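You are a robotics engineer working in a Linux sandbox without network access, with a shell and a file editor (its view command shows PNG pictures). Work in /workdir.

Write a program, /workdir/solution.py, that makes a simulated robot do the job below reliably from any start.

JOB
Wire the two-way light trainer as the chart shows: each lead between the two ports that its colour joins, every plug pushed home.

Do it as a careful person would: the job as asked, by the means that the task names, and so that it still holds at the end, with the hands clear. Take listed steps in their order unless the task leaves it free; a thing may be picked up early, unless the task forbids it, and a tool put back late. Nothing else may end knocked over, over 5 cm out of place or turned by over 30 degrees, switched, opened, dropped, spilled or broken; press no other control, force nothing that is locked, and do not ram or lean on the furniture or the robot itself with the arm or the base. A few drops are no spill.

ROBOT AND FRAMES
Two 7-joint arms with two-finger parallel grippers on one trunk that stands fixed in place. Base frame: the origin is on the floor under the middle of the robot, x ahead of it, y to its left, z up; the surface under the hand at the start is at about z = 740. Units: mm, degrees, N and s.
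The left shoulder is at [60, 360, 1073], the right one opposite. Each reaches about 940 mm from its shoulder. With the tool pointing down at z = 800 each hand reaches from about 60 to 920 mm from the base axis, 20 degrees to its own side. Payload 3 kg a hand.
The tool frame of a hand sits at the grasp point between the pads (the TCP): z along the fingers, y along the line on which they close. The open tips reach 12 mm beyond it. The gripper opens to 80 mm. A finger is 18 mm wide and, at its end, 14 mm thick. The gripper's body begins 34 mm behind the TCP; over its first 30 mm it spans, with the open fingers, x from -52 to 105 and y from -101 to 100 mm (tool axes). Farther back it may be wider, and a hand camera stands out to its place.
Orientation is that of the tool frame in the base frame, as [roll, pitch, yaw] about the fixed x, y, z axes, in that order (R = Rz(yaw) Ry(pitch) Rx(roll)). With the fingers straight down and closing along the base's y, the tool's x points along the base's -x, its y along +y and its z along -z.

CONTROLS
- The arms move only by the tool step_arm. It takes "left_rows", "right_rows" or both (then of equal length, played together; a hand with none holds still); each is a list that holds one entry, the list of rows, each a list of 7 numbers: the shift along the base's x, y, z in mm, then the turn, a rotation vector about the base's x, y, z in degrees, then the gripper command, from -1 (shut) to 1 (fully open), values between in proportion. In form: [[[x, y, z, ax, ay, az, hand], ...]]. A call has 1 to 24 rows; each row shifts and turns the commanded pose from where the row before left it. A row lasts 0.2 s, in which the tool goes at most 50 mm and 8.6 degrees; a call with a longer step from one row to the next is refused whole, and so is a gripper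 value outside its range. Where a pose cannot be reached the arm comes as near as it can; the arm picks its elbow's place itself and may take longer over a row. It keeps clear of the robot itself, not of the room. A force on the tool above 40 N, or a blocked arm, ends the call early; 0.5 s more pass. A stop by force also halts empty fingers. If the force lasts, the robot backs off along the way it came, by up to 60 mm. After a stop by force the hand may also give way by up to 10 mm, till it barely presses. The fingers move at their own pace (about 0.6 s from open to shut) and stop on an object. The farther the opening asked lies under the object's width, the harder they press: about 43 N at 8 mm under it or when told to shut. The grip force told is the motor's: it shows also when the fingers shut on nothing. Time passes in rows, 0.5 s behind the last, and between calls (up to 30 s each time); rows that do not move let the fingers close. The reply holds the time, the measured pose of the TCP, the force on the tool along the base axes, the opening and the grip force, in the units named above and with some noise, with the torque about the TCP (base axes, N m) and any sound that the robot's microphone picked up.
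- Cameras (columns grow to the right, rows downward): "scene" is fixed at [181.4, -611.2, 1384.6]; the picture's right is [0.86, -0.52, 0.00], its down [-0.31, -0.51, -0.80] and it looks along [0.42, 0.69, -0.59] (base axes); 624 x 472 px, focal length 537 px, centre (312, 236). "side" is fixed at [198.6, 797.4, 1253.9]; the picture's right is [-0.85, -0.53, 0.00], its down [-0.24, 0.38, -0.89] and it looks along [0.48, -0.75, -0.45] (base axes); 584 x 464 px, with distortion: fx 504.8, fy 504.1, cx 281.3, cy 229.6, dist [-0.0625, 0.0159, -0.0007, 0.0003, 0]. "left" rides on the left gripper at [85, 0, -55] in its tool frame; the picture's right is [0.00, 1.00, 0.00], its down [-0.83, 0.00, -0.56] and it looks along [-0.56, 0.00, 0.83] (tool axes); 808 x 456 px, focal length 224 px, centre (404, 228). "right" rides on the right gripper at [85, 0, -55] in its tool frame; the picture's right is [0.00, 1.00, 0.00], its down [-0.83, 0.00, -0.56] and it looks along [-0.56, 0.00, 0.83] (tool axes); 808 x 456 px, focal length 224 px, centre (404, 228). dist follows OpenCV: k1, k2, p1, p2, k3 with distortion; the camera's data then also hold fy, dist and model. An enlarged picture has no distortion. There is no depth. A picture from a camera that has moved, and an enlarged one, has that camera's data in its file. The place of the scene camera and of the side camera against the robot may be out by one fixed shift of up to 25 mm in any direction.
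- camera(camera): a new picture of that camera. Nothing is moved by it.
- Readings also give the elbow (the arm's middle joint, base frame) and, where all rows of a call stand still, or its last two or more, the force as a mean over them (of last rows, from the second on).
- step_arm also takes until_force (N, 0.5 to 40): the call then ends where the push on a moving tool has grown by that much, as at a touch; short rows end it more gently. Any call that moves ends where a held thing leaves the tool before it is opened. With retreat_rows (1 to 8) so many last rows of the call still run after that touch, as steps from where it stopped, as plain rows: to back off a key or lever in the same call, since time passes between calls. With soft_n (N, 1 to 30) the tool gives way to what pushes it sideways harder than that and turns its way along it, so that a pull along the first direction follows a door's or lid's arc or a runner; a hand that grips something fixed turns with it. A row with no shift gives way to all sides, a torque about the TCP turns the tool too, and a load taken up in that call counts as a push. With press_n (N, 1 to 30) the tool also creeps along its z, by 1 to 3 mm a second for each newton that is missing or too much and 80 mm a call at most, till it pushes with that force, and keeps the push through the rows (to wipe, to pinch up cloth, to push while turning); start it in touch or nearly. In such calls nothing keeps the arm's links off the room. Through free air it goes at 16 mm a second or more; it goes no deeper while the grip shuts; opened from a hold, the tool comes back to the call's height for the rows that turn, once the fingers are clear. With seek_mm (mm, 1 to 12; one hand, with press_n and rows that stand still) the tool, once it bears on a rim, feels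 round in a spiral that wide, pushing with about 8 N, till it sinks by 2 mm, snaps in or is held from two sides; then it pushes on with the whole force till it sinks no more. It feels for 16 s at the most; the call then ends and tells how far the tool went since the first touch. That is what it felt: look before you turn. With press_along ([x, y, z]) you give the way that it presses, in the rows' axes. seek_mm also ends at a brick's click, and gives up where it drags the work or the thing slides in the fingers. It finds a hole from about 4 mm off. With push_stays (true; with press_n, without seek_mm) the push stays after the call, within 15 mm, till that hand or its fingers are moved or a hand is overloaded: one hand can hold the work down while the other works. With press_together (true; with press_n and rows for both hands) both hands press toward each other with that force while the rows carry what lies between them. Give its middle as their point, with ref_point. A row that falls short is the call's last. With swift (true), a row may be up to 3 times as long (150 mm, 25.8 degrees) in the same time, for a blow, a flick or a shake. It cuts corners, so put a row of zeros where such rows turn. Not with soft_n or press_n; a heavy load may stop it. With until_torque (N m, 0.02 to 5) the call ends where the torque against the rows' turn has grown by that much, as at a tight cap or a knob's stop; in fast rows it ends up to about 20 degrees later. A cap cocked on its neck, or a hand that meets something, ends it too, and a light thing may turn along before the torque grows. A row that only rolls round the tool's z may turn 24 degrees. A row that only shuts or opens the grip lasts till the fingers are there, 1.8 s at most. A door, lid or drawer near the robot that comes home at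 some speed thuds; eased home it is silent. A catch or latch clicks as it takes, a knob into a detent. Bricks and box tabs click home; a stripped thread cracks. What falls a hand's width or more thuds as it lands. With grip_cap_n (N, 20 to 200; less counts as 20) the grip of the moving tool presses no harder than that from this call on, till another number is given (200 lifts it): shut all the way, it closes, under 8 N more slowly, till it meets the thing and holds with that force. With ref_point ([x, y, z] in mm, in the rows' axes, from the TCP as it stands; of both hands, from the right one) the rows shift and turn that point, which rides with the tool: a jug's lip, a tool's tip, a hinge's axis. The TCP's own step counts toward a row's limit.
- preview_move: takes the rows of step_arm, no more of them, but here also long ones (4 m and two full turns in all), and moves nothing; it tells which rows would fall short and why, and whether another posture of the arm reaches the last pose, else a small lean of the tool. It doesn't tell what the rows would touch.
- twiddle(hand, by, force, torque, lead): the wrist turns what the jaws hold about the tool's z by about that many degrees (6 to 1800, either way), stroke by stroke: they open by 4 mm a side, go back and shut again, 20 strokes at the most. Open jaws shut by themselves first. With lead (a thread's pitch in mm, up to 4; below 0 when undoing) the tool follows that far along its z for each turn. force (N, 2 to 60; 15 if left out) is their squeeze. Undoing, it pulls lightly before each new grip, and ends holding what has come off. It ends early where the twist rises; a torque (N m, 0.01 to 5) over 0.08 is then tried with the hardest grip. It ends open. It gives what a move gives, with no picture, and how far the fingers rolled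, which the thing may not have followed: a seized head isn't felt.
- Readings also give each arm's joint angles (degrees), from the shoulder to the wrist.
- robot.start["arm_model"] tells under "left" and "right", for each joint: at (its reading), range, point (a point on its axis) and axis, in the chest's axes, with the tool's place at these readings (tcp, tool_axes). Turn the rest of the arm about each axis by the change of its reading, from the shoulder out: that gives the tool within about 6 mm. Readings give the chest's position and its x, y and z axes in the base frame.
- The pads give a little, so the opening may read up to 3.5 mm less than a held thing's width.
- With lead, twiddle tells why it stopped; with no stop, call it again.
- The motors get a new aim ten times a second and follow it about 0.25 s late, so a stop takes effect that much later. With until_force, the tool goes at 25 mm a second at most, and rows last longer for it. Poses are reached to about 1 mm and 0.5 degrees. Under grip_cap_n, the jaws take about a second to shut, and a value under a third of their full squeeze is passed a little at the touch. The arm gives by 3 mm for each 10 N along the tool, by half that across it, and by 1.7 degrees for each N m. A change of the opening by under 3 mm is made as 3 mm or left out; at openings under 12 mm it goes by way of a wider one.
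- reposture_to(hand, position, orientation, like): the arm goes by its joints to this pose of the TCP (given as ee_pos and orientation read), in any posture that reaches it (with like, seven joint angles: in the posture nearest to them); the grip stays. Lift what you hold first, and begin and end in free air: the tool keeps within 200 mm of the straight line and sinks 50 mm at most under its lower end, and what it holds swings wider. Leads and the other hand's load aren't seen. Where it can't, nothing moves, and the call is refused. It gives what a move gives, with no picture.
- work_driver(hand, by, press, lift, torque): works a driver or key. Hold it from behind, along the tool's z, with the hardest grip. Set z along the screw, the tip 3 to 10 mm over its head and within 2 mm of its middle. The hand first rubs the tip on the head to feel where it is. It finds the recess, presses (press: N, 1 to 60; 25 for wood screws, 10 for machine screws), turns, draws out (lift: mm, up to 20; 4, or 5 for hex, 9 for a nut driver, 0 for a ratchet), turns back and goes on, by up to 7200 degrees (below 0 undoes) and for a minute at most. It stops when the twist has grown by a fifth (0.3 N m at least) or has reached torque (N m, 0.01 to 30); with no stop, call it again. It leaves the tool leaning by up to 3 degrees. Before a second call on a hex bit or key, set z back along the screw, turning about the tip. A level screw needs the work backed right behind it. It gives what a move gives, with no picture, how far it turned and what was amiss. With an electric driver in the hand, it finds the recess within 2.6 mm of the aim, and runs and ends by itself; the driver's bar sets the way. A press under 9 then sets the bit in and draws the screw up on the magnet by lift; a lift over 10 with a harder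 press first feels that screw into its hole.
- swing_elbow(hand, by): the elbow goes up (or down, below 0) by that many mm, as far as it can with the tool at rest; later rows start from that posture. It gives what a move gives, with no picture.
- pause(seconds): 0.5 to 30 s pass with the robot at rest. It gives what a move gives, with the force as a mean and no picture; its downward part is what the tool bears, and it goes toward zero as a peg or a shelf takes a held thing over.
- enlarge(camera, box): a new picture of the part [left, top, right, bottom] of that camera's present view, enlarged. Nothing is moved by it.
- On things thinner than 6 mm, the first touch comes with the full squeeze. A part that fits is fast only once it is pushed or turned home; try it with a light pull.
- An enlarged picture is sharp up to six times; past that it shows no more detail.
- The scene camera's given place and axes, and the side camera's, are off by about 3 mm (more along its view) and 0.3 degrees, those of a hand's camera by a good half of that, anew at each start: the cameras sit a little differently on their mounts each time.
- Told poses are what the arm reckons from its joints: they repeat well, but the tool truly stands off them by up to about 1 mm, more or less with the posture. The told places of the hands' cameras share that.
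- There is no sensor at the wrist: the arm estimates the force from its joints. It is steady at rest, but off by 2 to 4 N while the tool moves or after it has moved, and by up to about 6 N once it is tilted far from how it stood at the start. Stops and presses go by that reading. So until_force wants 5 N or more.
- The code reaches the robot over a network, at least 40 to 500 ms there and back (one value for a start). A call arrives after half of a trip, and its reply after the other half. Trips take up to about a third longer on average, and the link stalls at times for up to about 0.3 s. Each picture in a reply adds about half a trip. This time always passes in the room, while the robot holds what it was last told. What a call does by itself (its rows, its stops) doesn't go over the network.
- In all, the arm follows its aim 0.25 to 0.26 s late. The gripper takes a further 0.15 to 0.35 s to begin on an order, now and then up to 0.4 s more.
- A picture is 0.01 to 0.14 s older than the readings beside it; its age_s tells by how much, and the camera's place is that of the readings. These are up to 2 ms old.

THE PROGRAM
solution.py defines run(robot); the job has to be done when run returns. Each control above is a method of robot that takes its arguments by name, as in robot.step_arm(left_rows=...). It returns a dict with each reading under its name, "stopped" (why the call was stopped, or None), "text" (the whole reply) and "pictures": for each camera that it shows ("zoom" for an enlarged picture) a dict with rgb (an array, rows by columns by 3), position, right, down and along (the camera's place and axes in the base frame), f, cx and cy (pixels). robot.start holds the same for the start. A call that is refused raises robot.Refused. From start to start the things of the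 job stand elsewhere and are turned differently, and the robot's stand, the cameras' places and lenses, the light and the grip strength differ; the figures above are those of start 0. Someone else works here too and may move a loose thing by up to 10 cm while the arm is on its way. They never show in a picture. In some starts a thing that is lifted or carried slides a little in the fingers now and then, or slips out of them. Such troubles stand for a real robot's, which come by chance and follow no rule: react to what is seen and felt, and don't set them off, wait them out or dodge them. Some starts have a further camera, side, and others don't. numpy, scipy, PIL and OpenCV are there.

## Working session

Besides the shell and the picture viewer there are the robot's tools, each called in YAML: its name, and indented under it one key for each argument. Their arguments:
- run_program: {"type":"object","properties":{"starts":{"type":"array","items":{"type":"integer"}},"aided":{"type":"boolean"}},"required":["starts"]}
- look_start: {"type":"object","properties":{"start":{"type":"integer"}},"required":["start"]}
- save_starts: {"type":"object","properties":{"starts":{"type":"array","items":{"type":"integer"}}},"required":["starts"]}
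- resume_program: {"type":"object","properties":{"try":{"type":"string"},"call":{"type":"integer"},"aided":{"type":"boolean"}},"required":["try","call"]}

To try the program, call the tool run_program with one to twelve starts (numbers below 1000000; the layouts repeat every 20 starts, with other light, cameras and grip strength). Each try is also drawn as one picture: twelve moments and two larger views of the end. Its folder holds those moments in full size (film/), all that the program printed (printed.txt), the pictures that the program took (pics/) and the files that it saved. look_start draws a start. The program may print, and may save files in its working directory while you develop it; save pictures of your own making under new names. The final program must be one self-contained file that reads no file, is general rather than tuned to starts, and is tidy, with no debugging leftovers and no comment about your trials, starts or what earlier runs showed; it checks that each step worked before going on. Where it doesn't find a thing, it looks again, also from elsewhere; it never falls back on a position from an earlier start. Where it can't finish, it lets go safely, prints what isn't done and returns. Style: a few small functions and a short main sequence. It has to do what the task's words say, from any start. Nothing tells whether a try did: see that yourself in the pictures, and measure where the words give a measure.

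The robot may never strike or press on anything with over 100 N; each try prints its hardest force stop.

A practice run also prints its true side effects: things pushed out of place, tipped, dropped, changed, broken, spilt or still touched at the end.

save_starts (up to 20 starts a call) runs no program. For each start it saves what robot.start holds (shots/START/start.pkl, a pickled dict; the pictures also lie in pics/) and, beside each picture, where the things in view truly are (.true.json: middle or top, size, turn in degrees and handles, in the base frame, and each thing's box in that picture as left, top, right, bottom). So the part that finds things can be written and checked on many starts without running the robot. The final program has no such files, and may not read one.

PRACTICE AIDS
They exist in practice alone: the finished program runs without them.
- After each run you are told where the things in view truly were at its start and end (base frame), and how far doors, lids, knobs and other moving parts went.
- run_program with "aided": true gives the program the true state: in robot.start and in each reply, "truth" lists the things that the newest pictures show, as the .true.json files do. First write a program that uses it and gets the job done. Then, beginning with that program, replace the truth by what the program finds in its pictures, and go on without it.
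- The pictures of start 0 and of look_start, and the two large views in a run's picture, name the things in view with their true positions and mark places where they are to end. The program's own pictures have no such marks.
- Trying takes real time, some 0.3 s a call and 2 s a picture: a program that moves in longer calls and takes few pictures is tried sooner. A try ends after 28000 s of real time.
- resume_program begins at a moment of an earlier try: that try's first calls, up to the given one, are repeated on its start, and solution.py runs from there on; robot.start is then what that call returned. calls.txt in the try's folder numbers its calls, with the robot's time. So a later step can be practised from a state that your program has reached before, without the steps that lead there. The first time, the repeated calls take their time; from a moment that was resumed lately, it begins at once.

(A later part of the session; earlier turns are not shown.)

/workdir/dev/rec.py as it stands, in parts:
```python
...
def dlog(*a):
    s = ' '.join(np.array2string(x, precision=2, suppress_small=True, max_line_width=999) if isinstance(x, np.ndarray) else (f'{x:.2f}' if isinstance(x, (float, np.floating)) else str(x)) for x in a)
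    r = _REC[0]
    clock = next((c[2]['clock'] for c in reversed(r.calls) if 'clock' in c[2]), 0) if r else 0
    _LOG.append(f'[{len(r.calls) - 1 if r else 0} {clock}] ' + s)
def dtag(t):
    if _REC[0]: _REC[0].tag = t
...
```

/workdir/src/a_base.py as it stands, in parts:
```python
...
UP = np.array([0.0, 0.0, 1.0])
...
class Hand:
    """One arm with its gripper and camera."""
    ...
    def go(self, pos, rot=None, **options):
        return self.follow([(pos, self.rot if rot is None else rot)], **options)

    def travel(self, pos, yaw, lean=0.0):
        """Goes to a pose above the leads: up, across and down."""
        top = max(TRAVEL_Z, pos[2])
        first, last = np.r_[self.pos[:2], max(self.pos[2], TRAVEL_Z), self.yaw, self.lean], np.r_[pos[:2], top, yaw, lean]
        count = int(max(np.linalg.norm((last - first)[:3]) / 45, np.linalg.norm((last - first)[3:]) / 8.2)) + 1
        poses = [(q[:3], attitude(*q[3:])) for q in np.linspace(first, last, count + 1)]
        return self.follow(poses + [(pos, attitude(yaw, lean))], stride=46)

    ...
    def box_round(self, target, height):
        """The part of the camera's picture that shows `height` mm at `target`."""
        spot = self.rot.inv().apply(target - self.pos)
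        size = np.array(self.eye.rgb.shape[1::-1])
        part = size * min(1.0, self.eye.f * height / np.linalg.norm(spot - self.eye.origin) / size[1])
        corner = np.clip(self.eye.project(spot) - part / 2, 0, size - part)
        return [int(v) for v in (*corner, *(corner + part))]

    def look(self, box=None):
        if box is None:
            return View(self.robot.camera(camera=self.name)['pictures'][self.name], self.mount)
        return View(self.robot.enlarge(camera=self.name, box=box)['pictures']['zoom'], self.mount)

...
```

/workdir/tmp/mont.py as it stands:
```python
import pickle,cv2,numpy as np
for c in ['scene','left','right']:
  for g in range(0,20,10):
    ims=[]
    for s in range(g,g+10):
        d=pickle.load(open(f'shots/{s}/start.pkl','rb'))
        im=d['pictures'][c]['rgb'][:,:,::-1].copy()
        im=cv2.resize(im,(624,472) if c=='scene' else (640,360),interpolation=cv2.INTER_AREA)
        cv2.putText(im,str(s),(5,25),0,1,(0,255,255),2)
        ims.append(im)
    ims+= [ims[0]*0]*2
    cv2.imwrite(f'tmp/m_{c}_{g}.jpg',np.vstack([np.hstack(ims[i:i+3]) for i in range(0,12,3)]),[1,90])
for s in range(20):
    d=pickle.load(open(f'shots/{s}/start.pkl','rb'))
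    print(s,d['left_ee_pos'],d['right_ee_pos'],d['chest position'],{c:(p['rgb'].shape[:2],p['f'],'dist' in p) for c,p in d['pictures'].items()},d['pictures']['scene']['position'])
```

```bash
cd /workdir && cat src/c_plug.py src/d_plan.py
```

```text
# ---------------------------------------------------------------- a plug's pose from its outline

PIN = 18.0          # the pin's length; a plug's foot is where the pin leaves its barrel
BARREL = 32.0
GRIP_HEIGHT = 29.0  # the grasp point above the foot


def contour(start, end, count):
    """Points of a plug's outline and their neighbours, as (height above foot, radius, angle)."""
    steps = (np.arange(count)[:, None] + 0.5) / count
    points = np.stack([np.add(start, np.subtract(end, start) * (steps + k * 0.01)) for k in (0, 1)])
    return np.concatenate([points, points * [1, 1, -1]], axis=1)


FOOT_LINE = np.concatenate([contour((0, 6, 0), (0, 6, 86), 9), contour((0, 6, 86), (4, 6, 86), 3),
                            contour((6, 5.5, 86), (13, 5.5, 86), 5)], axis=1)
SIDE_LINE = contour((13, 5.5, 86), (28, 5.5, 86), 8)
TOP_LINE = contour((31, 6, 90), (31, 6, 135), 4)
TIP_LINE = np.concatenate([contour((-18, 0.6, 0), (-18, 0.6, 32), 1), contour((-18, 0.6, 32), (-16, 2, 32), 2),
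                           contour((-16, 2, 32), (-16, 2, 88), 3), contour((-16, 2, 88), (-14, 2, 88), 2)], axis=1)
PIN_LINE = contour((-15, 2, 88), (-11, 2, 88), 4)
PAST_LINE = contour((-23, 2, 88), (-19.5, 2, 88), 4)
STILL = (0, 1)


def edge_map(view, blur):
    """Per pixel, the tensor of the colour contrast across any direction."""
    smooth = cv2.GaussianBlur(view.rgb, (0, 0), blur)
    level = cv2.GaussianBlur(view.rgb, (0, 0), 6 * blur) + 25
    down, right = (g * blur / level for g in np.gradient(smooth, axis=(0, 1)))
    return np.dstack([(right * right).mean(axis=2), (right * down).mean(axis=2), (down * down).mean(axis=2)])


def trace(view, line, foot, axis):
    """Pixels and normals of an outline for plugs with the given feet and axes."""
    foot, axis = np.broadcast_arrays(foot, axis)
    across = unit(np.cross(axis, view.origin - foot))
    frame = np.stack([axis, np.cross(across, axis), across], axis=-2)
    height, radius, angle = line.reshape(-1, 3).T
    local = np.c_[height, radius * np.cos(np.radians(angle)), radius * np.sin(np.radians(angle))]
    pixels, beside = np.split(view.project(foot[..., None, :] + local @ frame), 2, axis=-2)
    return pixels, unit(beside - pixels)[..., ::-1] * [1, -1]


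def edge_strength(view, edges, line, foot, axis, half=0.08):
    """For each point of an outline, how well it lies on an edge: 0 to 1, and a half at the contrast `half`."""
    pixels, normals = trace(view, line, foot, axis)
    xx, xy, yy = np.moveaxis(np.nan_to_num(view.read(pixels, edges)), -1, 0)
    nx, ny = np.moveaxis(normals, -1, 0)
    contrast = np.sqrt(np.maximum(xx * nx * nx + 2 * xy * nx * ny + yy * ny * ny, 0))
    return contrast / (contrast + half)


def edge_score(view, edges, line, foot, axis):
    return edge_strength(view, edges, line, foot, axis).mean(axis=-1)


def find_standing_plug(view, foot):
    """Foot, axis and quality of the plug that stands near that place."""
    edges = edge_map(view, 1.8)
    q = np.zeros(4)
    for ranges in (((7, 0.4), (7, 0.4), STILL, STILL), ((0.8, 0.2), (0.8, 0.2), (0.09, 0.015), (0.09, 0.015))):
        trials = q + lattice(*ranges)
        feet, axes = foot + at_height(trials[:, :2], 0), unit(at_height(trials[:, 2:], 1))
        score = edge_score(view, edges, FOOT_LINE, feet, axes) + 0.3 * edge_score(view, edges, SIDE_LINE, feet, axes)
        best = score.argmax()
        q = trials[best]
    return feet[best], axes[best], score[best] / 1.3


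class HeldPlugFit:
    """Fits a plug's pose between the fingers, starting from a guess of its foot and axis.

    The views are of the same part of one hand's picture, so the plug stands still in them.
    The pose is five numbers: shifts across the view, along it and along the closing line, and two leans.
    """

    def __init__(self, views, foot, axis, closing):
        self.view, self.foot, self.axis, self.closing = views[-1], foot, axis, closing
        self.coarse, self.fine = ([edge_map(view, blur) for view in views] for blur in (2.2, 1.2))
        sight = unit(foot - self.view.origin)
        self.shifts = np.array([unit(np.cross(closing, sight)), sight, closing])
        self.front = np.cross(axis, closing) * np.sign(np.cross(axis, closing) @ -sight)
        self.best = np.zeros(5)

    def pose(self, q):
        """Foot and axis.  The plug swings about the nearest point of its foot's rim, which the picture pins best."""
        swing = np.radians(q[..., 3:4])
        axis = unit(np.cos(swing) * self.axis + np.sin(swing) * self.front + np.radians(q[..., 4:5]) * self.closing)
        rim = self.foot + 6 * self.front + q[..., :3] @ self.shifts
        return rim - 6 * (np.cos(swing) * self.front - np.sin(swing) * self.axis), axis

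    def improve(self, score, *ranges):
        trials = self.best + lattice(*ranges)
        scores = score(*self.pose(trials))
        self.best = trials[scores.argmax()]
        return scores.max()

    def outline(self, maps, line):
        return lambda foot, axis: np.mean([edge_score(self.view, edges, line, foot, axis) for edges in maps], axis=0)

    def barrel(self, reach):
        """Fits the barrel's lower end within `reach` mm of the guess; gives the fit's quality."""
        self.improve(self.outline(self.coarse, FOOT_LINE), (reach, 0.4), (reach, 3), (2, 0.4), STILL, STILL)
        self.improve(self.outline(self.coarse, FOOT_LINE), (0.4, 0.2), (4, 1), (0.4, 0.2), STILL, (2, 2))
        quality = self.improve(self.outline(self.fine, FOOT_LINE), (0.2, 0.05), (2, 0.25), (0.2, 0.05), STILL, STILL)
        # Its width tells its distance only roughly, so a small slide in the fingers is mostly not believed.
        self.slide = slide = (self.pose(self.best)[0] - self.foot) @ self.axis
        if abs(slide) < 3:
            self.best[1] -= 0.7 * slide / (self.shifts[1] @ self.axis)
        return quality

    def pin(self, expected):
        """Fits the lean to the pin's end, favouring leans near `expected`; gives the fit's quality."""
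        def score(foot, axis):
            tip, side, past = (np.array([edge_strength(self.view, edges, line, foot, axis, 0.03) for edges in self.fine])
                               for line in (TIP_LINE, PIN_LINE, PAST_LINE))
            common = np.sqrt(tip.mean(axis=0) * tip.min(axis=0)).mean(axis=-1)
            ends = side.mean(axis=0).mean(axis=-1) - past.min(axis=0).mean(axis=-1)
            return common + 0.4 * ends - 0.06 * np.log1p(((axis - expected) ** 2).sum(axis=-1) / 0.1 ** 2)

        self.improve(score, STILL, STILL, STILL, (24, 0.5), (3, 0.75))
        self.improve(self.outline(self.fine, FOOT_LINE), (0.3, 0.05), STILL, (0.3, 0.05), STILL, STILL)
        return self.improve(score, STILL, STILL, STILL, (2, 0.25), (1, 0.25))


# ---------------------------------------------------------------- planning a lead's walk

LEANS = np.array([4.0, 12.0, 20.0, -4.0, -11.0])
LEAN_COSTS = np.array([0.0, 0.3, 0.8, 0.3, 0.9])
HULL = np.array([(-52, y, -34) for y in (-50, 50)] + [(x, y, -34) for x in (-35, 35) for y in (-101, 101)]
                + [(108, y, z) for y in (-28, 28) for z in (-34, -75)], float)
RUN_UP = 40.0     # a standing plug is approached from this far behind
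MAX_SPAN = 182.0  # the farthest that a lead's plugs may stand apart
SUPPLY = {port for port, name in enumerate(PORT_NAMES) if name.startswith('SUPPLY')}

Move = namedtuple('Move', 'hand source target anchor pick_yaw place_yaw lean swing')


class Lead:
    """The two ports that a lead is to join, and the holes that its plugs are in."""

    def __init__(self, ports, holes, colour):
        self.ports, self.holes, self.colour = set(ports), set(holes), colour
        self.name = ' - '.join(PORT_NAMES[port] for port in ports)
        self.twist = 0.0


class Bench:
    """What is known of the work.  Its holes are the trainer's ports, then those of the racks."""

    def __init__(self, trainer, racks, chart, leads):
        self.trainer, self.racks, self.chart, self.leads = trainer, racks, chart, leads

    @property
    def holes(self):
        return np.concatenate([placed(PORTS, self.trainer)] + [placed(RACK_HOLES, rack) for rack in self.racks])

    def chart_gap(self, points):
        """How far points lie in front of the chart or beside it."""
        axes = Rot.from_euler('ZYX', self.chart[3:], degrees=True).as_matrix()
        local = (points - self.chart[:3]) @ axes
        return np.maximum(-local[..., 0], np.abs(local[..., 1]) - CHART_HALF_WIDTH)


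def strain(value, easy, limit):
    """A cost that is 0 up to `easy`, 1 at `limit` and infinite beyond it."""
    part = np.maximum((value - easy) / (limit - easy), 0)
    return np.where(part > 1, np.inf, part ** 2)


def gap_to_lines(points, lines):
    """Distances, seen from above, of points from straight lines given by their ends."""
    start, run = lines[:, 0, :2], lines[:, 1, :2] - lines[:, 0, :2]
    offset = points[:, None, :2] - start
    part = np.clip((offset * run).sum(axis=-1) / (run * run).sum(axis=-1), 0, 1)
    return np.linalg.norm(offset - part[..., None] * run, axis=-1)


def pose_costs(bench, hand, points, yaws):
    """For each lean and each pose, what the arm's reach and the chart's nearness cost."""
    angles = np.stack(np.broadcast_arrays(yaws, 180 + LEANS[:, None]), axis=-1)
    axes = Rot.from_euler('ZY', angles.reshape(-1, 2), degrees=True).as_matrix().reshape(len(LEANS), -1, 3, 3)
    reach = np.linalg.norm((points - 210 * axes[..., 2])[..., :2] - hand.shoulder, axis=-1)
    hull = points[:, None] + HULL @ axes.swapaxes(-1, -2)
    return strain(reach, 750, 795) + strain(bench.chart_gap(hull).min(axis=-1), 25, 5)


def stance_costs(bench, hand, foot, anchor, plugs, run_up):
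    """The hand's possible yaws at a hole, their costs for each lean, and the lead's direction at each."""
    yaws = hand.yaw_for(foot, WRIST_ANGLES)
    grasp = np.tile(foot + GRIP_HEIGHT * UP, (len(yaws), 1))
    cost = np.maximum(pose_costs(bench, hand, grasp, yaws),
                      pose_costs(bench, hand, grasp + run_up * (0.75 * UP - heading(yaws)), yaws))
    askew = wrap(bearing(anchor - foot) - yaws)
    cost = cost + 2 * strain(np.abs(askew), 10, 75) + 0.3 * strain(np.abs(WRIST_ANGLES + 45), 125, 151)
    behind, aside = -heading(yaws) @ (plugs - foot).T, np.abs(heading(yaws + 90) @ (plugs - foot).T)
    finger_gap = np.hypot(np.maximum(np.abs(behind) - 10, 0), np.maximum(aside - 26, 0)) - 6
    sight_gap = np.where((behind > 5) & (behind < 85), aside, 99)
    under = (behind > -58) & (behind < 114) & (aside < np.where(behind > 41, 34, 107))
    head_room = 18 + foot[2] - plugs[:, 2] + behind * np.tan(np.radians(LEANS))[:, None, None]
    crowding = (2 * strain(finger_gap, 14, 2) + 2 * strain(sight_gap, 24, -1)
                + strain(np.where(under, head_room, 99), 10, -2))
    return yaws, cost + crowding.sum(axis=-1), yaws + askew


def route(start, goal, anchor, swing, count):
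    """Places of a plug's foot on its way round the other plug, as high as the lead allows."""
    first, last = (np.linalg.norm((end - anchor)[:2]) for end in (start, goal))
    middle = np.interp(abs(swing), [40, 110], [min(first, last), 62])
    time = np.linspace(0, 1, count)
    turned = np.interp(time, [0.1, 0.9], [0, 1])
    radius = np.interp(time, [0, 0.35, 0.65, 1], [first, middle, middle, last])
    points = anchor + radius[:, None] * heading(bearing(start - anchor) + swing * turned)
    slack = np.sqrt(np.maximum(170 ** 2 - radius ** 2, 0))
    least = np.interp(time, [0, 0.2, 1], [start[2], goal[2], goal[2]]) + PIN + 14
    points[:, 2] = np.maximum(anchor[2] + np.minimum(slack, 95), least)
    return points, turned


def plan_move(bench, hand, lead, twist, source, target, anchor, stances):
    """The cheapest way for this hand to take a plug from one hole to another: cost, move."""
    holes = bench.holes
    others = holes[[sorted(other.holes) for other in bench.leads if other is not lead]]
    for hole, run_up in ((source, RUN_UP), (target, 8)):
        if (hand, hole, anchor, run_up) not in stances:
            stances[hand, hole, anchor, run_up] = stance_costs(bench, hand, holes[hole], holes[anchor],
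                                                               others.reshape(-1, 3), run_up)
    pick_yaws, pick_cost, pick_arch = stances[hand, source, anchor, RUN_UP]
    place_yaws, place_cost, place_arch = stances[hand, target, anchor, 8]
    both = pick_cost[:, :, None] + place_cost[:, None, :] + LEAN_COSTS[:, None, None]
    swings = np.round(place_arch - pick_arch[:, None], 3)
    best = (np.inf, None)
    for swing in np.unique(swings[np.isfinite(both).any(axis=0)]):
        points, _ = route(holes[source], holes[target], holes[anchor], swing, 11)
        way = pose_costs(bench, hand, points + GRIP_HEIGHT * UP, bearing(holes[anchor] - points))[:, 2:-2].max(axis=1)
        costs = np.where(swings == swing, both + way[:, None, None], np.inf)
        lean, pick, place = np.unravel_index(costs.argmin(), costs.shape)
        crossing = strain(gap_to_lines(points, others), 35, -1).max(axis=0).sum()
        twisted = abs(twist + swing) * (anchor < len(PORTS))
        cost = costs[lean, pick, place] + crossing + 2 * strain(twisted, 120, 400) + abs(swing) / 400
        if cost < best[0]:
            best = (cost, Move(hand, source, target, anchor, pick_yaws[pick], place_yaws[place], LEANS[lean], swing))
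    return best


def plan_walk(bench, hands, lead, barred=()):
    """The cheapest row of moves that brings a lead to its ports, by way of free ports if need be."""
    holes, stances, done = bench.holes, {}, set()
    free = set(range(len(PORTS))).difference(*(other.holes for other in bench.leads if other is not lead))
    ticket = itertools.count()
    queue = [(0.0, next(ticket), 0.0, frozenset(lead.holes), lead.twist, [])]
    while queue:
        _, _, spent, state, twist, moves = heapq.heappop(queue)
        if state == lead.ports:
            dlog('plan', lead.name, spent)
            return moves
        if state in done:
            continue
        done.add(state)
        for (source, anchor), target in itertools.product(itertools.permutations(state), free - state):
            span = np.linalg.norm((holes[target] - holes[anchor])[:2])
            after = frozenset((anchor, target))
            if not 60 < span < MAX_SPAN or after <= SUPPLY or after in done:
                continue
            cost, move = min((plan_move(bench, hand, lead, twist, source, target, anchor, stances)
                              for hand in hands), key=lambda option: option[0])
            cost += spent + 4 + 2 * strain(span, 155, MAX_SPAN)
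            if np.isfinite(cost):
                heapq.heappush(queue, (cost + 4 * len(lead.ports - after), next(ticket), cost, after,
                                       twist + move.swing * (anchor < len(PORTS)), moves + [move]))
    raise Trouble('no way to its ports was found')


def urgency(bench, lead):
    """Leads with far to go come first, those that will arch over other ports last."""
    holes = bench.holes
    ends = holes[sorted(lead.ports)]
    way = np.linalg.norm(ends[:, None] - holes[sorted(lead.holes)], axis=-1).min()
    return way - 60 * (gap_to_lines(holes[:len(PORTS)], ends[None]) < 15).sum()
```

```bash
cd /workdir && cat src/e_act.py dev/rec.py dev/e8.py dev/build.sh
```

```text
# ---------------------------------------------------------------- the survey

def park(hand):
    hand.opening = 80.0
    hand.travel(np.array([430.0, hand.side * 430.0, 1060.0]), 0.0)


def glimpse_trainer(robot, hands):
    """The trainer's rough pose, from where the hands are or from higher up."""
    def views():
        for hand in hands:
            yield View(robot.start['pictures'][hand.name])
        for x, hand in itertools.product((480.0, 620.0), hands):
            hand.travel(np.array([x, hand.side * 120.0, 1080.0]), 0.0, 10.0)
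            yield hand.look()
            park(hand)

    for view in views():
        pose = search_trainer(view, TABLE_Z + PANEL_HEIGHT)
        if pose is not None:
            return pose
    raise Trouble('the trainer was not found')


def measure_trainer(hand, pose):
    """Looks at the trainer from several sides, which gives its pose and how the camera sits."""
    target = pose[:3] + [-20, 45 * hand.side, 0]
    sightings = []
    for turn, lean in ((0, -18), (50, 15), (110, -5), (165, 18)):
        dtag('cal')
        view = hand.look_from(target, -hand.side * turn, lean, 250, 330)
        rough = search_trainer(view, pose[2])
        if rough is not None:
            sightings.append((view, *sight_ports(view, rough)))
            hand.white = panel_white(view, rough)
    sightings = [sighting for sighting in sightings if len(sighting[1]) >= 6]
    if len(sightings) < 3:
        raise Trouble('the trainer was not seen clearly')
    hand.mount, pose, error = calibrate(sightings, pose)
    dlog('cal', hand.name, hand.mount, pose, error, [len(s[1]) for s in sightings])
    if error > 0.8:
        raise Trouble('the views of the trainer do not agree')
    return pose


def survey_rack(hand, trainer):
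    """The pose of the rack on this hand's side, and the tint of each of its leads."""
    near = trainer[:3] + [40, 300 * hand.side, RACK_HEIGHT - PANEL_HEIGHT]
    for distance in (320, 420, 320, 360):
        dtag('rack')
        view = hand.look_from(near, -hand.side * 90, 20, distance, 300)
        rack = find_rack(view, near)
        if rack is not None and (np.abs(rack[:2] - near[:2]) < (90, 45)).all():
            colours = [plug_colour(view, foot) for foot in placed(RACK_HOLES, rack)]
            return rack, tint(np.reshape(colours, (-1, 2, 3)).mean(axis=1), hand.white)
        near = near if rack is None else rack[:3]
    raise Trouble('the %s rack was not found' % hand.name)


def read_chart(hand, trainer):
    """The chart's pose, the pairs of ports that it joins, and each pair's tint."""
    pose = None
    for aside, yaw, lean in ((0, 0, -27), (-110, 0, -20), (110, -20, -24), (0, 20, -24), (0, 0, -33)):
        dtag('chart')
        guess = trainer[:3] + [310, aside, 50] if pose is None else pose[:3]
        pose, tints = find_chart(hand.look_from(guess, yaw, lean, 400, 480 if pose is None else 360), guess)
        pairs = None if tints is None else pair_up(tints)
        if pairs:
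            return pose, pairs, np.array([tints[list(pair)].mean(axis=0) for pair in pairs])
    raise Trouble('the chart could not be read')


def survey(robot, hands):
    trainer = glimpse_trainer(robot, hands)
    poses, racks, tints = [], [], []
    park(hands[1])
    for hand in hands:
        poses.append(measure_trainer(hand, trainer))
        if hand is hands[0]:
            chart, pairs, inks = read_chart(hand, poses[0])
        rack, rack_tints = survey_rack(hand, poses[-1])
        racks.append(rack)
        tints.extend(rack_tints)
        park(hand)
    apart = np.linalg.norm(inks[:, None] - np.array(tints), axis=-1)
    leads = [Lead(pairs[pair], len(PORTS) + 2 * row + np.arange(2), tints[row])
             for pair, row in zip(*linear_sum_assignment(apart ** 2))]
    dlog('leads', np.array([(min(lead.holes) - 16) // 2 for lead in leads]), pairs, apart[linear_sum_assignment(apart ** 2)])
    return Bench(np.mean(poses, axis=0), racks, chart, leads)


# ---------------------------------------------------------------- moving a plug

def pick(bench, move):
    """Grips the plug and draws it out; gives its tip and axis in the hand's frame."""
    hand, foot = move.hand, bench.holes[move.source]
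    back = -heading(move.pick_yaw)
    hand.opening = 26.0
    dtag('pre')
    hand.travel(foot + GRIP_HEIGHT * UP + RUN_UP * (back + 0.75 * UP), move.pick_yaw, move.lean)
    seen, axis, quality = find_standing_plug(hand.look(hand.box_round(foot + 15 * UP, 70)), foot)
    dlog('stand', seen - foot, np.degrees(axis[:2]), quality)
    seen = foot if move.source < len(PORTS) else (seen + foot) / 2
    grasp = seen + GRIP_HEIGHT * UP
    dtag('grasp')
    hand.follow([(grasp + 20 * UP + 10 * back, hand.rot), (grasp + 10 * UP, hand.rot), (grasp, hand.rot)], stride=12)
    hand.grip(0)
    dlog('grip', hand.width, hand.force)
    if not 8 < hand.width < 14:
        raise Trouble('the plug was not gripped')
    tip, axis = hand.rot.inv().apply([seen - PIN * UP - hand.pos, UP])
    dtag('pull')
    if not hand.go(hand.pos + (PIN + 14) * UP, stride=5):
        raise Trouble('the plug did not come out')
    dlog('pulled', hand.width, hand.force, hand.reply['text'].count('heard'))
    return tip, axis


def carry(bench, move):
    hand, holes = move.hand, bench.holes
    count = int(max(abs(move.place_yaw - move.pick_yaw) / 6.4, abs(move.swing) / 10, 12)) + 2
    points, turned = route(holes[move.source], holes[move.target], holes[move.anchor], move.swing, count)
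    yaws = move.pick_yaw + turned * (move.place_yaw - move.pick_yaw)
    dtag('carry')
    if not hand.follow([(point + GRIP_HEIGHT * UP, attitude(yaw, move.lean)) for point, yaw in zip(points, yaws)]):
        raise Trouble('the hand was stopped on its way: %s' % hand.reply['stopped'])
    dlog('carried', hand.width, hand.force)


def hold_upright(hand, tip, axis, place, **options):
    """Brings the held plug's tip to `place`, with the plug upright."""
    rot = Rot.align_vectors([UP], [hand.rot.apply(axis)])[0] * hand.rot
    return hand.go(place - rot.apply(tip), rot, **options)


def aim(bench, move, tip, axis):
    """Measures the port and the held plug in two pictures; gives the port, and the plug's tip and axis."""
    hand, port = move.hand, bench.holes[move.target]
    for _ in range(4):
        hold_upright(hand, tip, axis, port + 16 * UP, stride=15)
        dtag('first')
        box = hand.box_round(port + 38 * UP, 66)
        first = hand.look(box)
        pixel = measure_port(first, port)
        if pixel is not None:
            port = first.on_level(pixel, port[2])
        hold_upright(hand, tip, axis, port + 5 * UP + 1.5 * hand.rot.apply([1, 0, 0]), stride=15)
        dtag('second')
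        second = hand.look(box)
        fit = HeldPlugFit([first, second], hand.pos + hand.rot.apply(tip + PIN * axis), hand.rot.apply(axis),
                          hand.rot.apply([0, 1, 0]))
        barrel = fit.barrel(9)
        pin = fit.pin(unit(hand.pos + hand.rot.apply(tip + (PIN + GRIP_HEIGHT) * axis) - fit.pose(fit.best)[0]))
        foot, upward = fit.pose(fit.best)
        before = tip
        tip, axis = hand.rot.inv().apply([foot - PIN * upward - hand.pos, upward])
        axis = unit(axis * [1, 0, 1])
        dlog('aim', pixel is not None, port - bench.holes[move.target], 'q', fit.best, float(fit.slide), barrel, pin, 'tip', tip, np.degrees(np.arcsin(axis[0])))
        if np.linalg.norm(tip - before) < 3 and abs(fit.best[3]) < 4:
            break
    return port, tip, axis


def insert(bench, move, tip, axis):
    hand = move.hand
    dtag('wide'); hand.look()

    def sunk():
        return port[2] - (hand.pos + hand.rot.apply(tip))[2]

    for _ in range(4):
        port, tip, axis = aim(bench, move, tip, axis)
        dtag('enter')
        for _ in range(3):
            hold_upright(hand, tip, axis, port + 3 * UP)
            if np.linalg.norm((hand.pos + hand.rot.apply(tip) - port)[:2]) < 0.5:
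                break
        hold_upright(hand, tip, axis, port - 5.5 * UP, stride=3)
        dlog('enter', sunk(), (hand.pos + hand.rot.apply(tip) - port)[:2], hand.force)
        if sunk() > 3.2:
            dtag('push')
            hand.go(hand.pos - (PIN + 8 - sunk()) * UP, stride=2.5, until_force=26)
            snapped = 'snap' in hand.reply['text']
            dlog('push', sunk(), bool(hand.reply['stopped']), hand.force, snapped)
            if snapped:
                return
        else:
            sight = unit(tip - hand.eye.origin)
            tip = tip + sight * (sunk() - 0.3) / hand.rot.apply(sight)[2]
        dtag('miss'); hand.look(hand.box_round(port + 20 * UP, 66))
        hand.go(hand.pos + (sunk() + 10) * UP, stride=6)
    raise Trouble('the plug did not go in')


def move_plug(bench, lead, move):
    dlog('MOVE', lead.name, move.hand.name, np.array(move[1:4]), np.array(move[4:]).round())
    tip, axis = pick(bench, move)
    carry(bench, move)
    insert(bench, move, tip, axis)
    dtag('release')
    move.hand.grip(22.0)
    move.hand.go(move.hand.pos + 30 * UP, stride=10)
    move.hand.go(at_height(move.hand.pos, TRAVEL_Z))
    dtag('after'); dlog('left', move.hand.force, move.hand.reply['stopped']); move.hand.look()
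    lead.holes = {move.anchor, move.target}
    lead.twist += move.swing * (move.anchor < len(PORTS))


def run(robot):
    hands = [Hand(robot, 'left'), Hand(robot, 'right')]
    bench = survey(robot, hands)
    busy = None
    for lead in sorted(bench.leads, key=lambda lead: -urgency(bench, lead)):
        for move in plan_walk(bench, hands, lead):
            if busy not in (None, move.hand):
                park(busy)
            busy = move.hand
            move_plug(bench, lead, move)
    park(busy)
    dtag('end'); hands[0].look_from(bench.trainer[:3], 0, 5, 330, 300); park(hands[0])


# ---- development recorder
import pickle as _pickle, time as _time
class _Rec:
    def __init__(self, robot):
        self._r = robot; self.Refused = robot.Refused; self.start = robot.start; self.calls = []; self.tag = ''
        self.calls.append(('start', {}, self._slim(robot.start), ''))
    def _slim(self, r):
        r = dict(r); r['pictures'] = {c: {k: v for k, v in p.items() if k != 'rgb'} for c, p in r.get('pictures', {}).items()}
        return r
    def __getattr__(self, name):
        f = getattr(self._r, name)
        def call(**k):
            r = f(**k); self.calls.append((name, k, self._slim(r), self.tag))
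            if name == 'step_arm':
                odd = [l for l in r['text'].splitlines() if l.split(':')[0] not in r and 'snap' not in l]
                if odd or (r['stopped'] and 'until_force' not in k): dlog('!!', self.tag, r['stopped'], odd)
            return r
        return call
_LOG = []
_REC = [None]
def dlog(*a):
    s = ' '.join(np.array2string(x, precision=2, suppress_small=True, max_line_width=999) if isinstance(x, np.ndarray) else (f'{x:.2f}' if isinstance(x, (float, np.floating)) else str(x)) for x in a)
    r = _REC[0]
    clock = next((c[2]['clock'] for c in reversed(r.calls) if 'clock' in c[2]), 0) if r else 0
    _LOG.append(f'[{len(r.calls) - 1 if r else 0} {clock}] ' + s)
def dtag(t):
    if _REC[0]: _REC[0].tag = t
_run = run
def run(robot):
    r = _REC[0] = _Rec(robot); _LOG.clear()
    try:
        _run(r)
    except Exception:
        import traceback; dlog(traceback.format_exc()); print(traceback.format_exc().splitlines()[-1])
    finally:
        _pickle.dump(r.calls, open('calls.pkl', 'wb')); open('log.txt', 'w').write('\n'.join(_LOG) + '\n')


def run(robot):
    l, r = Hand(robot, 'left'), Hand(robot, 'right')
    r.opening = 22
    target = r.pos + [-30, 50, 60]
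    dtag('side')
    l.travel(target + [-150, 200, 70], -55, -40)
    for k in range(8):
        l.look(l.box_round(target, 230)); 
        r.go(r.pos + 20 * UP, stride=10)
        dlog(r.pos, r.force, r.reply.get('heard'))
#!/bin/sh
cd /workdir; cat src/*.py "$@" dev/rec.py > solution.py; python3 -m py_compile solution.py && echo built
```

```bash
cd /workdir && cat dev/off.py dev/show.py dev/summ.py dev/held.py dev/mont.py; ls runs/010_start9 runs/010_start9/film; python3 dev/summ.py runs/010_start9 2>&1 | tail -40
```

```text
import pickle,glob,cv2,numpy as np,sys,os
np.set_printoptions(precision=2,suppress=True,linewidth=200)
def src(*names):
    g={'dlog':print,'dtag':lambda t:None}
    for n in names or sorted(glob.glob('/workdir/src/*.py')): exec(compile(open(n).read(),n,'exec'),g)
    return g
def calls(run): return pickle.load(open(f'/workdir/runs/{run}/calls.pkl','rb'))
def pics(run,tag=None):
    """(index, hand, tag, picture, reply, last move reply)"""
    out=[]; last=None
    files=sorted((f for f in glob.glob(f'/workdir/runs/{run}/pics/*.png') if not os.path.basename(f).startswith('000_')),key=lambda f:int(os.path.basename(f).split('_')[0]))
    C=calls(run); idx=[i for i,c in enumerate(C) if c[0] in('camera','enlarge')]; files=dict(zip(idx[::-1],files[::-1]))
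    for i,(name,k,r,t) in enumerate(C):
        if 'left_ee_pos' in r and name not in('camera','enlarge'): last=r
        if name in('camera','enlarge') and (tag is None or t.startswith(tag)):
            c,p=next(iter(r['pictures'].items())); p=dict(p)
            f=files[i]; assert f.endswith(c+'.png')
            if not os.path.exists(f): continue
            p['rgb']=cv2.imread(f)[:,:,::-1].copy()
            out.append((i,k['camera'],t,p,r,last))
    return out
# show.py cols width run:index ...  (nearest picture at or before that call)
import sys; sys.path.insert(0,'/workdir/dev')
from off import *; from mont import mont
ims=[]; cache={}
for a in sys.argv[3:]:
    if ':' in a: run,a=a.split(':')
    P=cache.setdefault(run,None) or pics(run); cache[run]=P
    if a.isdigit(): p=[p for p in P if p[0]<=int(a)][-1]
    else: t,i=a.split('@'); p=[p for p in P if p[0]<=int(i) and p[2]==t][-1]
    im=p[3]['rgb'][:,:,::-1].copy(); cv2.putText(im,f'{run[4:]} {p[0]} {p[2]}',(4,22),0,.8,(0,255,255),2); ims.append(im)
mont(ims,int(sys.argv[1]),int(sys.argv[2]),out='/workdir/tmp/a.jpg',gamma=.7)
# compact per-move summary of a run
import sys,re; sys.path.insert(0,'/workdir/dev')
from off import *
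SH='SL SN SE LN LE LL U1 U2 UC FI FO MI MO D1 D2 DC'.split()+['r']*16
def short(n): return {'SUPPLY L':'brn','SUPPLY N':'blu','SUPPLY E':'grn','LAMP L':'pur','UPSTAIRS L1':'blk','UPSTAIRS L2':'yel','FUSE OUT':'red','METER OUT':'ora'}.get(n.split(' - ')[0],n)
for run in sys.argv[1:]:
    print('==',run); line=''
    for l in open(f'/workdir/runs/{run}/log.txt'):
        m=re.match(r'\[(\d+) ([\d.]+)\] (\S+) ?(.*)',l)
        if not m: continue
        i,t,k,r=m.groups(); n=[float(x) for x in re.findall(r'-?\d+\.?\d*',r)]
        if k=='MOVE':
            if line: print(line)
            q=re.match(r'(.*) (left|right) \[(.*?)\] \[(.*?)\]',r); h=[int(x) for x in q[3].split()]
            line=f"{i} {short(q[1])} {q[2][0]} {SH[h[0]]}>{SH[h[1]]} {[int(float(x)) for x in q[4].split()]}".replace(', ',',')
        elif k=='stand' and (np.hypot(*n[:2])>2.5 or n[5]<.5): line+=f' stand{n[:2]}q{n[5]}'
        elif k=='grip' and not 10<n[0]<12: line+=f' grip{n[0]}'
        elif k=='aim': line+=f' a({n[-1]:.0f}°,{n[8]:+.1f}'+(f',q{n[9]}/{n[10]}' if n[9]<.5 or n[10]<.7 else '')+('' if r[0]=='T' else ',noport')+')'
        elif k=='enter' and n[0]<4: line+=f' MISS{n[0]:.1f}'
        elif k=='push': line+=f' p{n[0]:.0f}'+('' if r.strip().endswith('True') else ' NOSNAP')
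        elif k in('!!','note'): line+=f' <{i} {r[:150]}>'
        elif k=='Traceback': line+=' EXC'
    print(line)
    C=calls(run); prev={}
    for i,c in enumerate(C):
        if c[2].get('heard') not in(None,'snap') and not(c[3]=='pull' and c[2]['heard']=='pop'): print('   heard',i,c[3],c[2]['heard'])
import sys,time,re; sys.path.insert(0,'/workdir/dev')
from off import *; from viz import *
from scipy.spatial.transform import Rotation as Rot
def mounts(run):
    m={}
    for l in open(f'/workdir/runs/{run}/log.txt'):
        k=re.match(r'\[.*?\] cal (\w+) \[(.*?)\] \[(.*?)\]',l)
        if k: m[k[1]]=(np.array(k[2].split(),float),np.array(k[3].split(),float))
    return m
def true_plug(truth,pos):
    P=[x for x in truth if x['name'].endswith('plug')]
    if not P: return None
    p=min(P,key=lambda x:np.linalg.norm(np.array(x['centre'])-pos)); c=np.array(p['centre'])
    if np.linalg.norm(c-pos)>70: return None
    L=[x for x in truth if x['name']==p['name'].replace('plug','lead')]
    ax=np.array([0,0,1.])
    if L:
        k=np.array(L[0]['corners']); k=k[np.argmin(np.linalg.norm(k-c,axis=1))]; ax=(k-c)/np.linalg.norm(k-c)
        h=np.linalg.norm(ax[:2])
        if h>0.03: t=np.radians(p['tilt']); ax=np.r_[ax[:2]/h*np.sin(t),np.cos(t)]
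    return p['name'][:-5],c,ax,p['tilt']
def pose(st,h): return np.array(st[h+'_ee_pos']),Rot.from_euler('xyz',st[h+'_orientation'],degrees=True)
def pairs(run):
    M=mounts(run); P=pics(run); z=np.mean([m[1][2] for m in M.values()])
    for a,b in zip(P,P[1:]):
        if a[2]=='first' and b[2]=='second': yield run,b[0],b[1],a,b,M[b[1]][0],z
import sys,pickle,cv2,numpy as np
def load(f):
    if f.endswith('.pkl'): return pickle.load(open(f,'rb'))['rgb'][:,:,::-1].copy()
    return cv2.imread(f)
def mont(files,cols=2,w=800,out='tmp/m.jpg',gamma=0.8):
    ims=[]
    for f in files:
        im=load(f) if isinstance(f,str) else f
        im=cv2.resize(im,(w,int(round(im.shape[0]*w/im.shape[1]))),interpolation=cv2.INTER_AREA if w<im.shape[1] else cv2.INTER_CUBIC)
        im=(255*(im/255.)**gamma).astype(np.uint8)
        if isinstance(f,str): cv2.putText(im,f.split('/')[-1][:-4],(4,16),0,0.55,(0,255,255),1)
        ims.append(im)
    H=max(i.shape[0] for i in ims)
    ims=[np.pad(i,((0,H-i.shape[0]),(0,0),(0,0))) for i in ims]
    while len(ims)%cols: ims.append(ims[0]*0)
    cv2.imwrite(out,np.vstack([np.hstack(ims[i:i+cols]) for i in range(0,len(ims),cols)]),[1,90])
if __name__=='__main__':
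    mont(sys.argv[3:],int(sys.argv[1]),int(sys.argv[2]))
runs/010_start9:
calls.pkl
calls.txt
film
film.png
log.txt
pics
printed.txt
solution.py

runs/010_start9/film:
00_0s.png
01_29s.png
02_71s.png
03_97s.png
04_124s.png
05_160s.png
06_228s.png
07_289s.png
08_368s.png
09_458s.png
10_640s.png
11_725s.png
== runs/010_start9
Traceback (most recent call last):
  File "/workdir/dev/summ.py", line 8, in <module>
    for l in open(f'/workdir/runs/{run}/log.txt'):
             ~~~~^^^^^^^^^^^^^^^^^^^^^^^^^^^^^^^^
FileNotFoundError: [Errno 2] No such file or directory: '/workdir/runs/runs/010_start9/log.txt'
```

```bash
cd /workdir && python3 dev/summ.py 010_start9 2>&1 | tail -40
```

```text
== 010_start9
25 blk l r>SE [-93,59,4,162] a(3°,+0.5) p19
45 blk l r>U1 [-106,-228,4,-154] a(1°,+1.0) MISS2.2 a(1°,-0.9) MISS3.8 p18
76 blk l SE>D1 [-85,5,4,90] stand[-0.2, 2.6]q0.68 a(5°,-0.4) p18
97 blu r r>DC [94,213,4,150] a(4°,-0.7) p17
117 blu l r>MO [41,-88,4,-142] a(0°,-0.4) a(-0°,+0.7) p18
142 blu r DC>LN [105,211,4,117] a(4°,+2.2) p18
162 blu l MO>SN [32,-82,4,-117] stand[-3.4, -1.8]q0.58 a(4°,+0.7) a(4°,+0.3) p18
186 yel r r>U2 [91,-52,4,-142] a(3°,+1.8) MISS3.8 p17
205 yel r r>D2 [126,60,4,-119] a(2°,+0.6) p17
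225 brn l r>SL [-94,65,4,118] a(5°,+3.0) a(5°,+0.2) MISS3.7 p10 NOSNAP a(3°,+0.6) p10 NOSNAP a(-1°,-0.3) a(-0°,+0.3) p10 NOSNAP a(-3°,+0.2) p17
282 brn l r>FI [-141,10,4,168] a(1°,+1.2) MISS3.6 p19
304 red l r>FO [-91,66,4,184] a(4°,+1.5) p19
325 red l r>MI [-85,71,4,184] a(2°,+1.5) p19
344 grn l r>SE [-92,-217,4,-166] a(4°,+1.1,q0.48/0.79) p19
363 grn l r>LE [-83,77,4,175] a(1°,+4.2,q0.42/0.86) a(7°,-2.1,q0.61/0.5,noport) a(19°,-2.8,q0.57/0.4) a(0°,-1.9) p17
397 pur r r>UC [92,-55,4,-172] a(2°,+2.7) MISS4.0 p17
418 pur r r>LL [104,-46,4,-180] a(2°,+1.8) p17
439 ora r r>DC [93,-51,4,-156] a(1°,+3.0) p17
460 ora r r>MO [119,-52,4,-196] a(1°,+0.9) p18
   heard 417 release pop
   heard 481 release pop
```

View /workdir/runs/010_start9/film/11_725s.png

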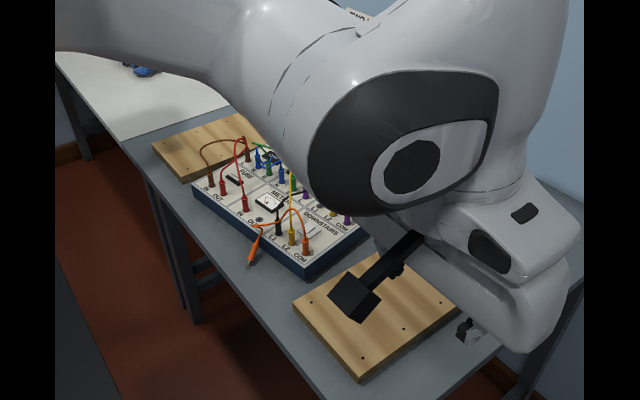

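```bash
cd /workdir && sed -n '413,420p;478,484p' runs/010_start9/calls.txt | cut -c1-220; cat > dev/e8.py <<'EOF'


def two_hands(robot):
    robot.start = dict(robot.start)
    robot.start['pictures'] = {n: robot.camera(camera=n)['pictures'][n] for n in ('left', 'right')}
    return Hand(robot, 'left'), Hand(robot, 'right')


def run(robot):
    l, r = two_hands(robot)
    r.opening = 22
    target = r.pos + [-30, 50, 60]
    dtag('side')
    l.travel(target + [-150, 200, 70], -55, -40)
    for k in range(8):
        l.look(l.box_round(target, 230)); 
        r.go(r.pos + 20 * UP, stride=10)
        dlog(r.pos, r.force, r.reply.get('heard'))
EOF
dev/build.sh dev/e8.py
```

```text
413 609.1 s step_arm
414 611.5 s step_arm
415 613.6 s step_arm
416 615.1 s step_arm
417 616.5 s step_arm
418 616.7 s camera
419 622.2 s step_arm
420 623.0 s step_arm
478 710.5 s step_arm
479 712.5 s step_arm
480 714.0 s step_arm
481 715.4 s step_arm
482 715.6 s camera
483 718.9 s step_arm
484 721.9 s step_arm
built
```

resume_program:
  try: "010_start9"
  call: 415

```text
start 9: the program ran to its end; ended at 629 s after 19 calls; force stops 0; side effects: black lead is still touched; purple lead is still touched; picture: runs/012_start9/film.png
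truly, at the start (base frame, mm): red lead middle [474.0, 354.0, 850.0]; red plug middle [474.0, 419.0, 773.0], turned -90.0 degrees; red plug middle [474.0, 289.0, 773.0], turned -90.0 degrees; green lead middle [559.0, 354.0, 850.0]; green plug middle [559.0, 419.0, 773.0], turned -90.0 degrees; green plug middle [559.0, 289.0, 773.0], turned -90.0 degrees; black lead middle [644.0, 354.0, 850.0]; black plug middle [644.0, 419.0, 773.0], turned -90.0 degrees; black plug middle [644.0, 289.0, 773.0], turned -90.0 degrees; brown lead middle [729.0, 354.0, 850.0]; brown plug middle [729.0, 419.0, 773.0], turned -90.0 degrees; brown plug middle [729.0, 289.0, 773.0], turned -90.0 degrees; blue lead middle [474.0, -246.0, 850.0]; blue plug middle [474.0, -181.0, 773.0], turned -90.0 degrees; blue plug middle [474.0, -311.0, 773.0], turned -90.0 degrees; orange lead middle [559.0, -246.0, 850.0]
truly, at the end (base frame, mm): red lead middle [503.0, 146.0, 891.0]; red plug middle [482.0, 136.0, 817.0], turned 65.0 degrees; red plug middle [496.0, 72.0, 847.0], turned -130.0 degrees; green lead middle [589.0, 139.0, 897.0]; green plug middle [593.0, 145.0, 823.0], turned 151.0 degrees; green plug middle [607.0, 77.0, 855.0], turned -17.0 degrees; black lead middle [566.0, 7.0, 972.0]; black plug middle [515.0, -14.0, 887.0], turned 159.0 degrees; black plug middle [620.0, 8.0, 889.0], turned -58.0 degrees; brown lead middle [519.0, 210.0, 857.0]; brown plug middle [579.0, 209.0, 794.0], turned 76.0 degrees; brown plug middle [475.0, 172.0, 800.0], turned 120.0 degrees; blue lead middle [582.0, 147.0, 862.0]; blue plug middle [586.0, 177.0, 809.0], turned 41.0 degrees; blue plug middle [600.0, 109.0, 840.0], turned 141.0 degrees; orange lead middle [557.0, -239.0, 848.0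]
```

```bash
cd /workdir && cat runs/012_start9/log.txt; ls runs/012_start9/pics; python3 dev/mont.py 3 520 $(ls runs/012_start9/pics/*zoom.png | tail -8) runs/012_start9/film/11*.png
```

```text
[5 618.5] [629.2 -81.9 819.1] [0.2 0.  0.2] None
[7 619.9] [629.7 -82.4 836.9] [ 1.7 -0.1 -6.7] None
[9 621.4] [629.4 -85.3 850. ] [  1.9  -6.7 -22. ] None
[11 622.9] [628.7 -85.1 870.8] [  3.8  -2.8 -22.4] None
[13 624.4] [629.4 -82.  892.2] [  1.8  -2.  -24.3] None
[15 625.8] [629.8 -82.7 913.6] [  0.6   0.  -25.5] None
[17 627.3] [629.6 -82.  932.1] [  1.2   1.3 -27.8] None
[19 628.8] [630.  -83.  951.2] [  1.8  -1.1 -32.9] None
463_left.json
463_left.png
464_right.json
464_right.png
466_zoom.json
466_zoom.png
468_zoom.json
468_zoom.png
470_zoom.json
470_zoom.png
472_zoom.json
472_zoom.png
474_zoom.json
474_zoom.png
476_zoom.json
476_zoom.png
478_zoom.json
478_zoom.png
480_zoom.json
480_zoom.png
```

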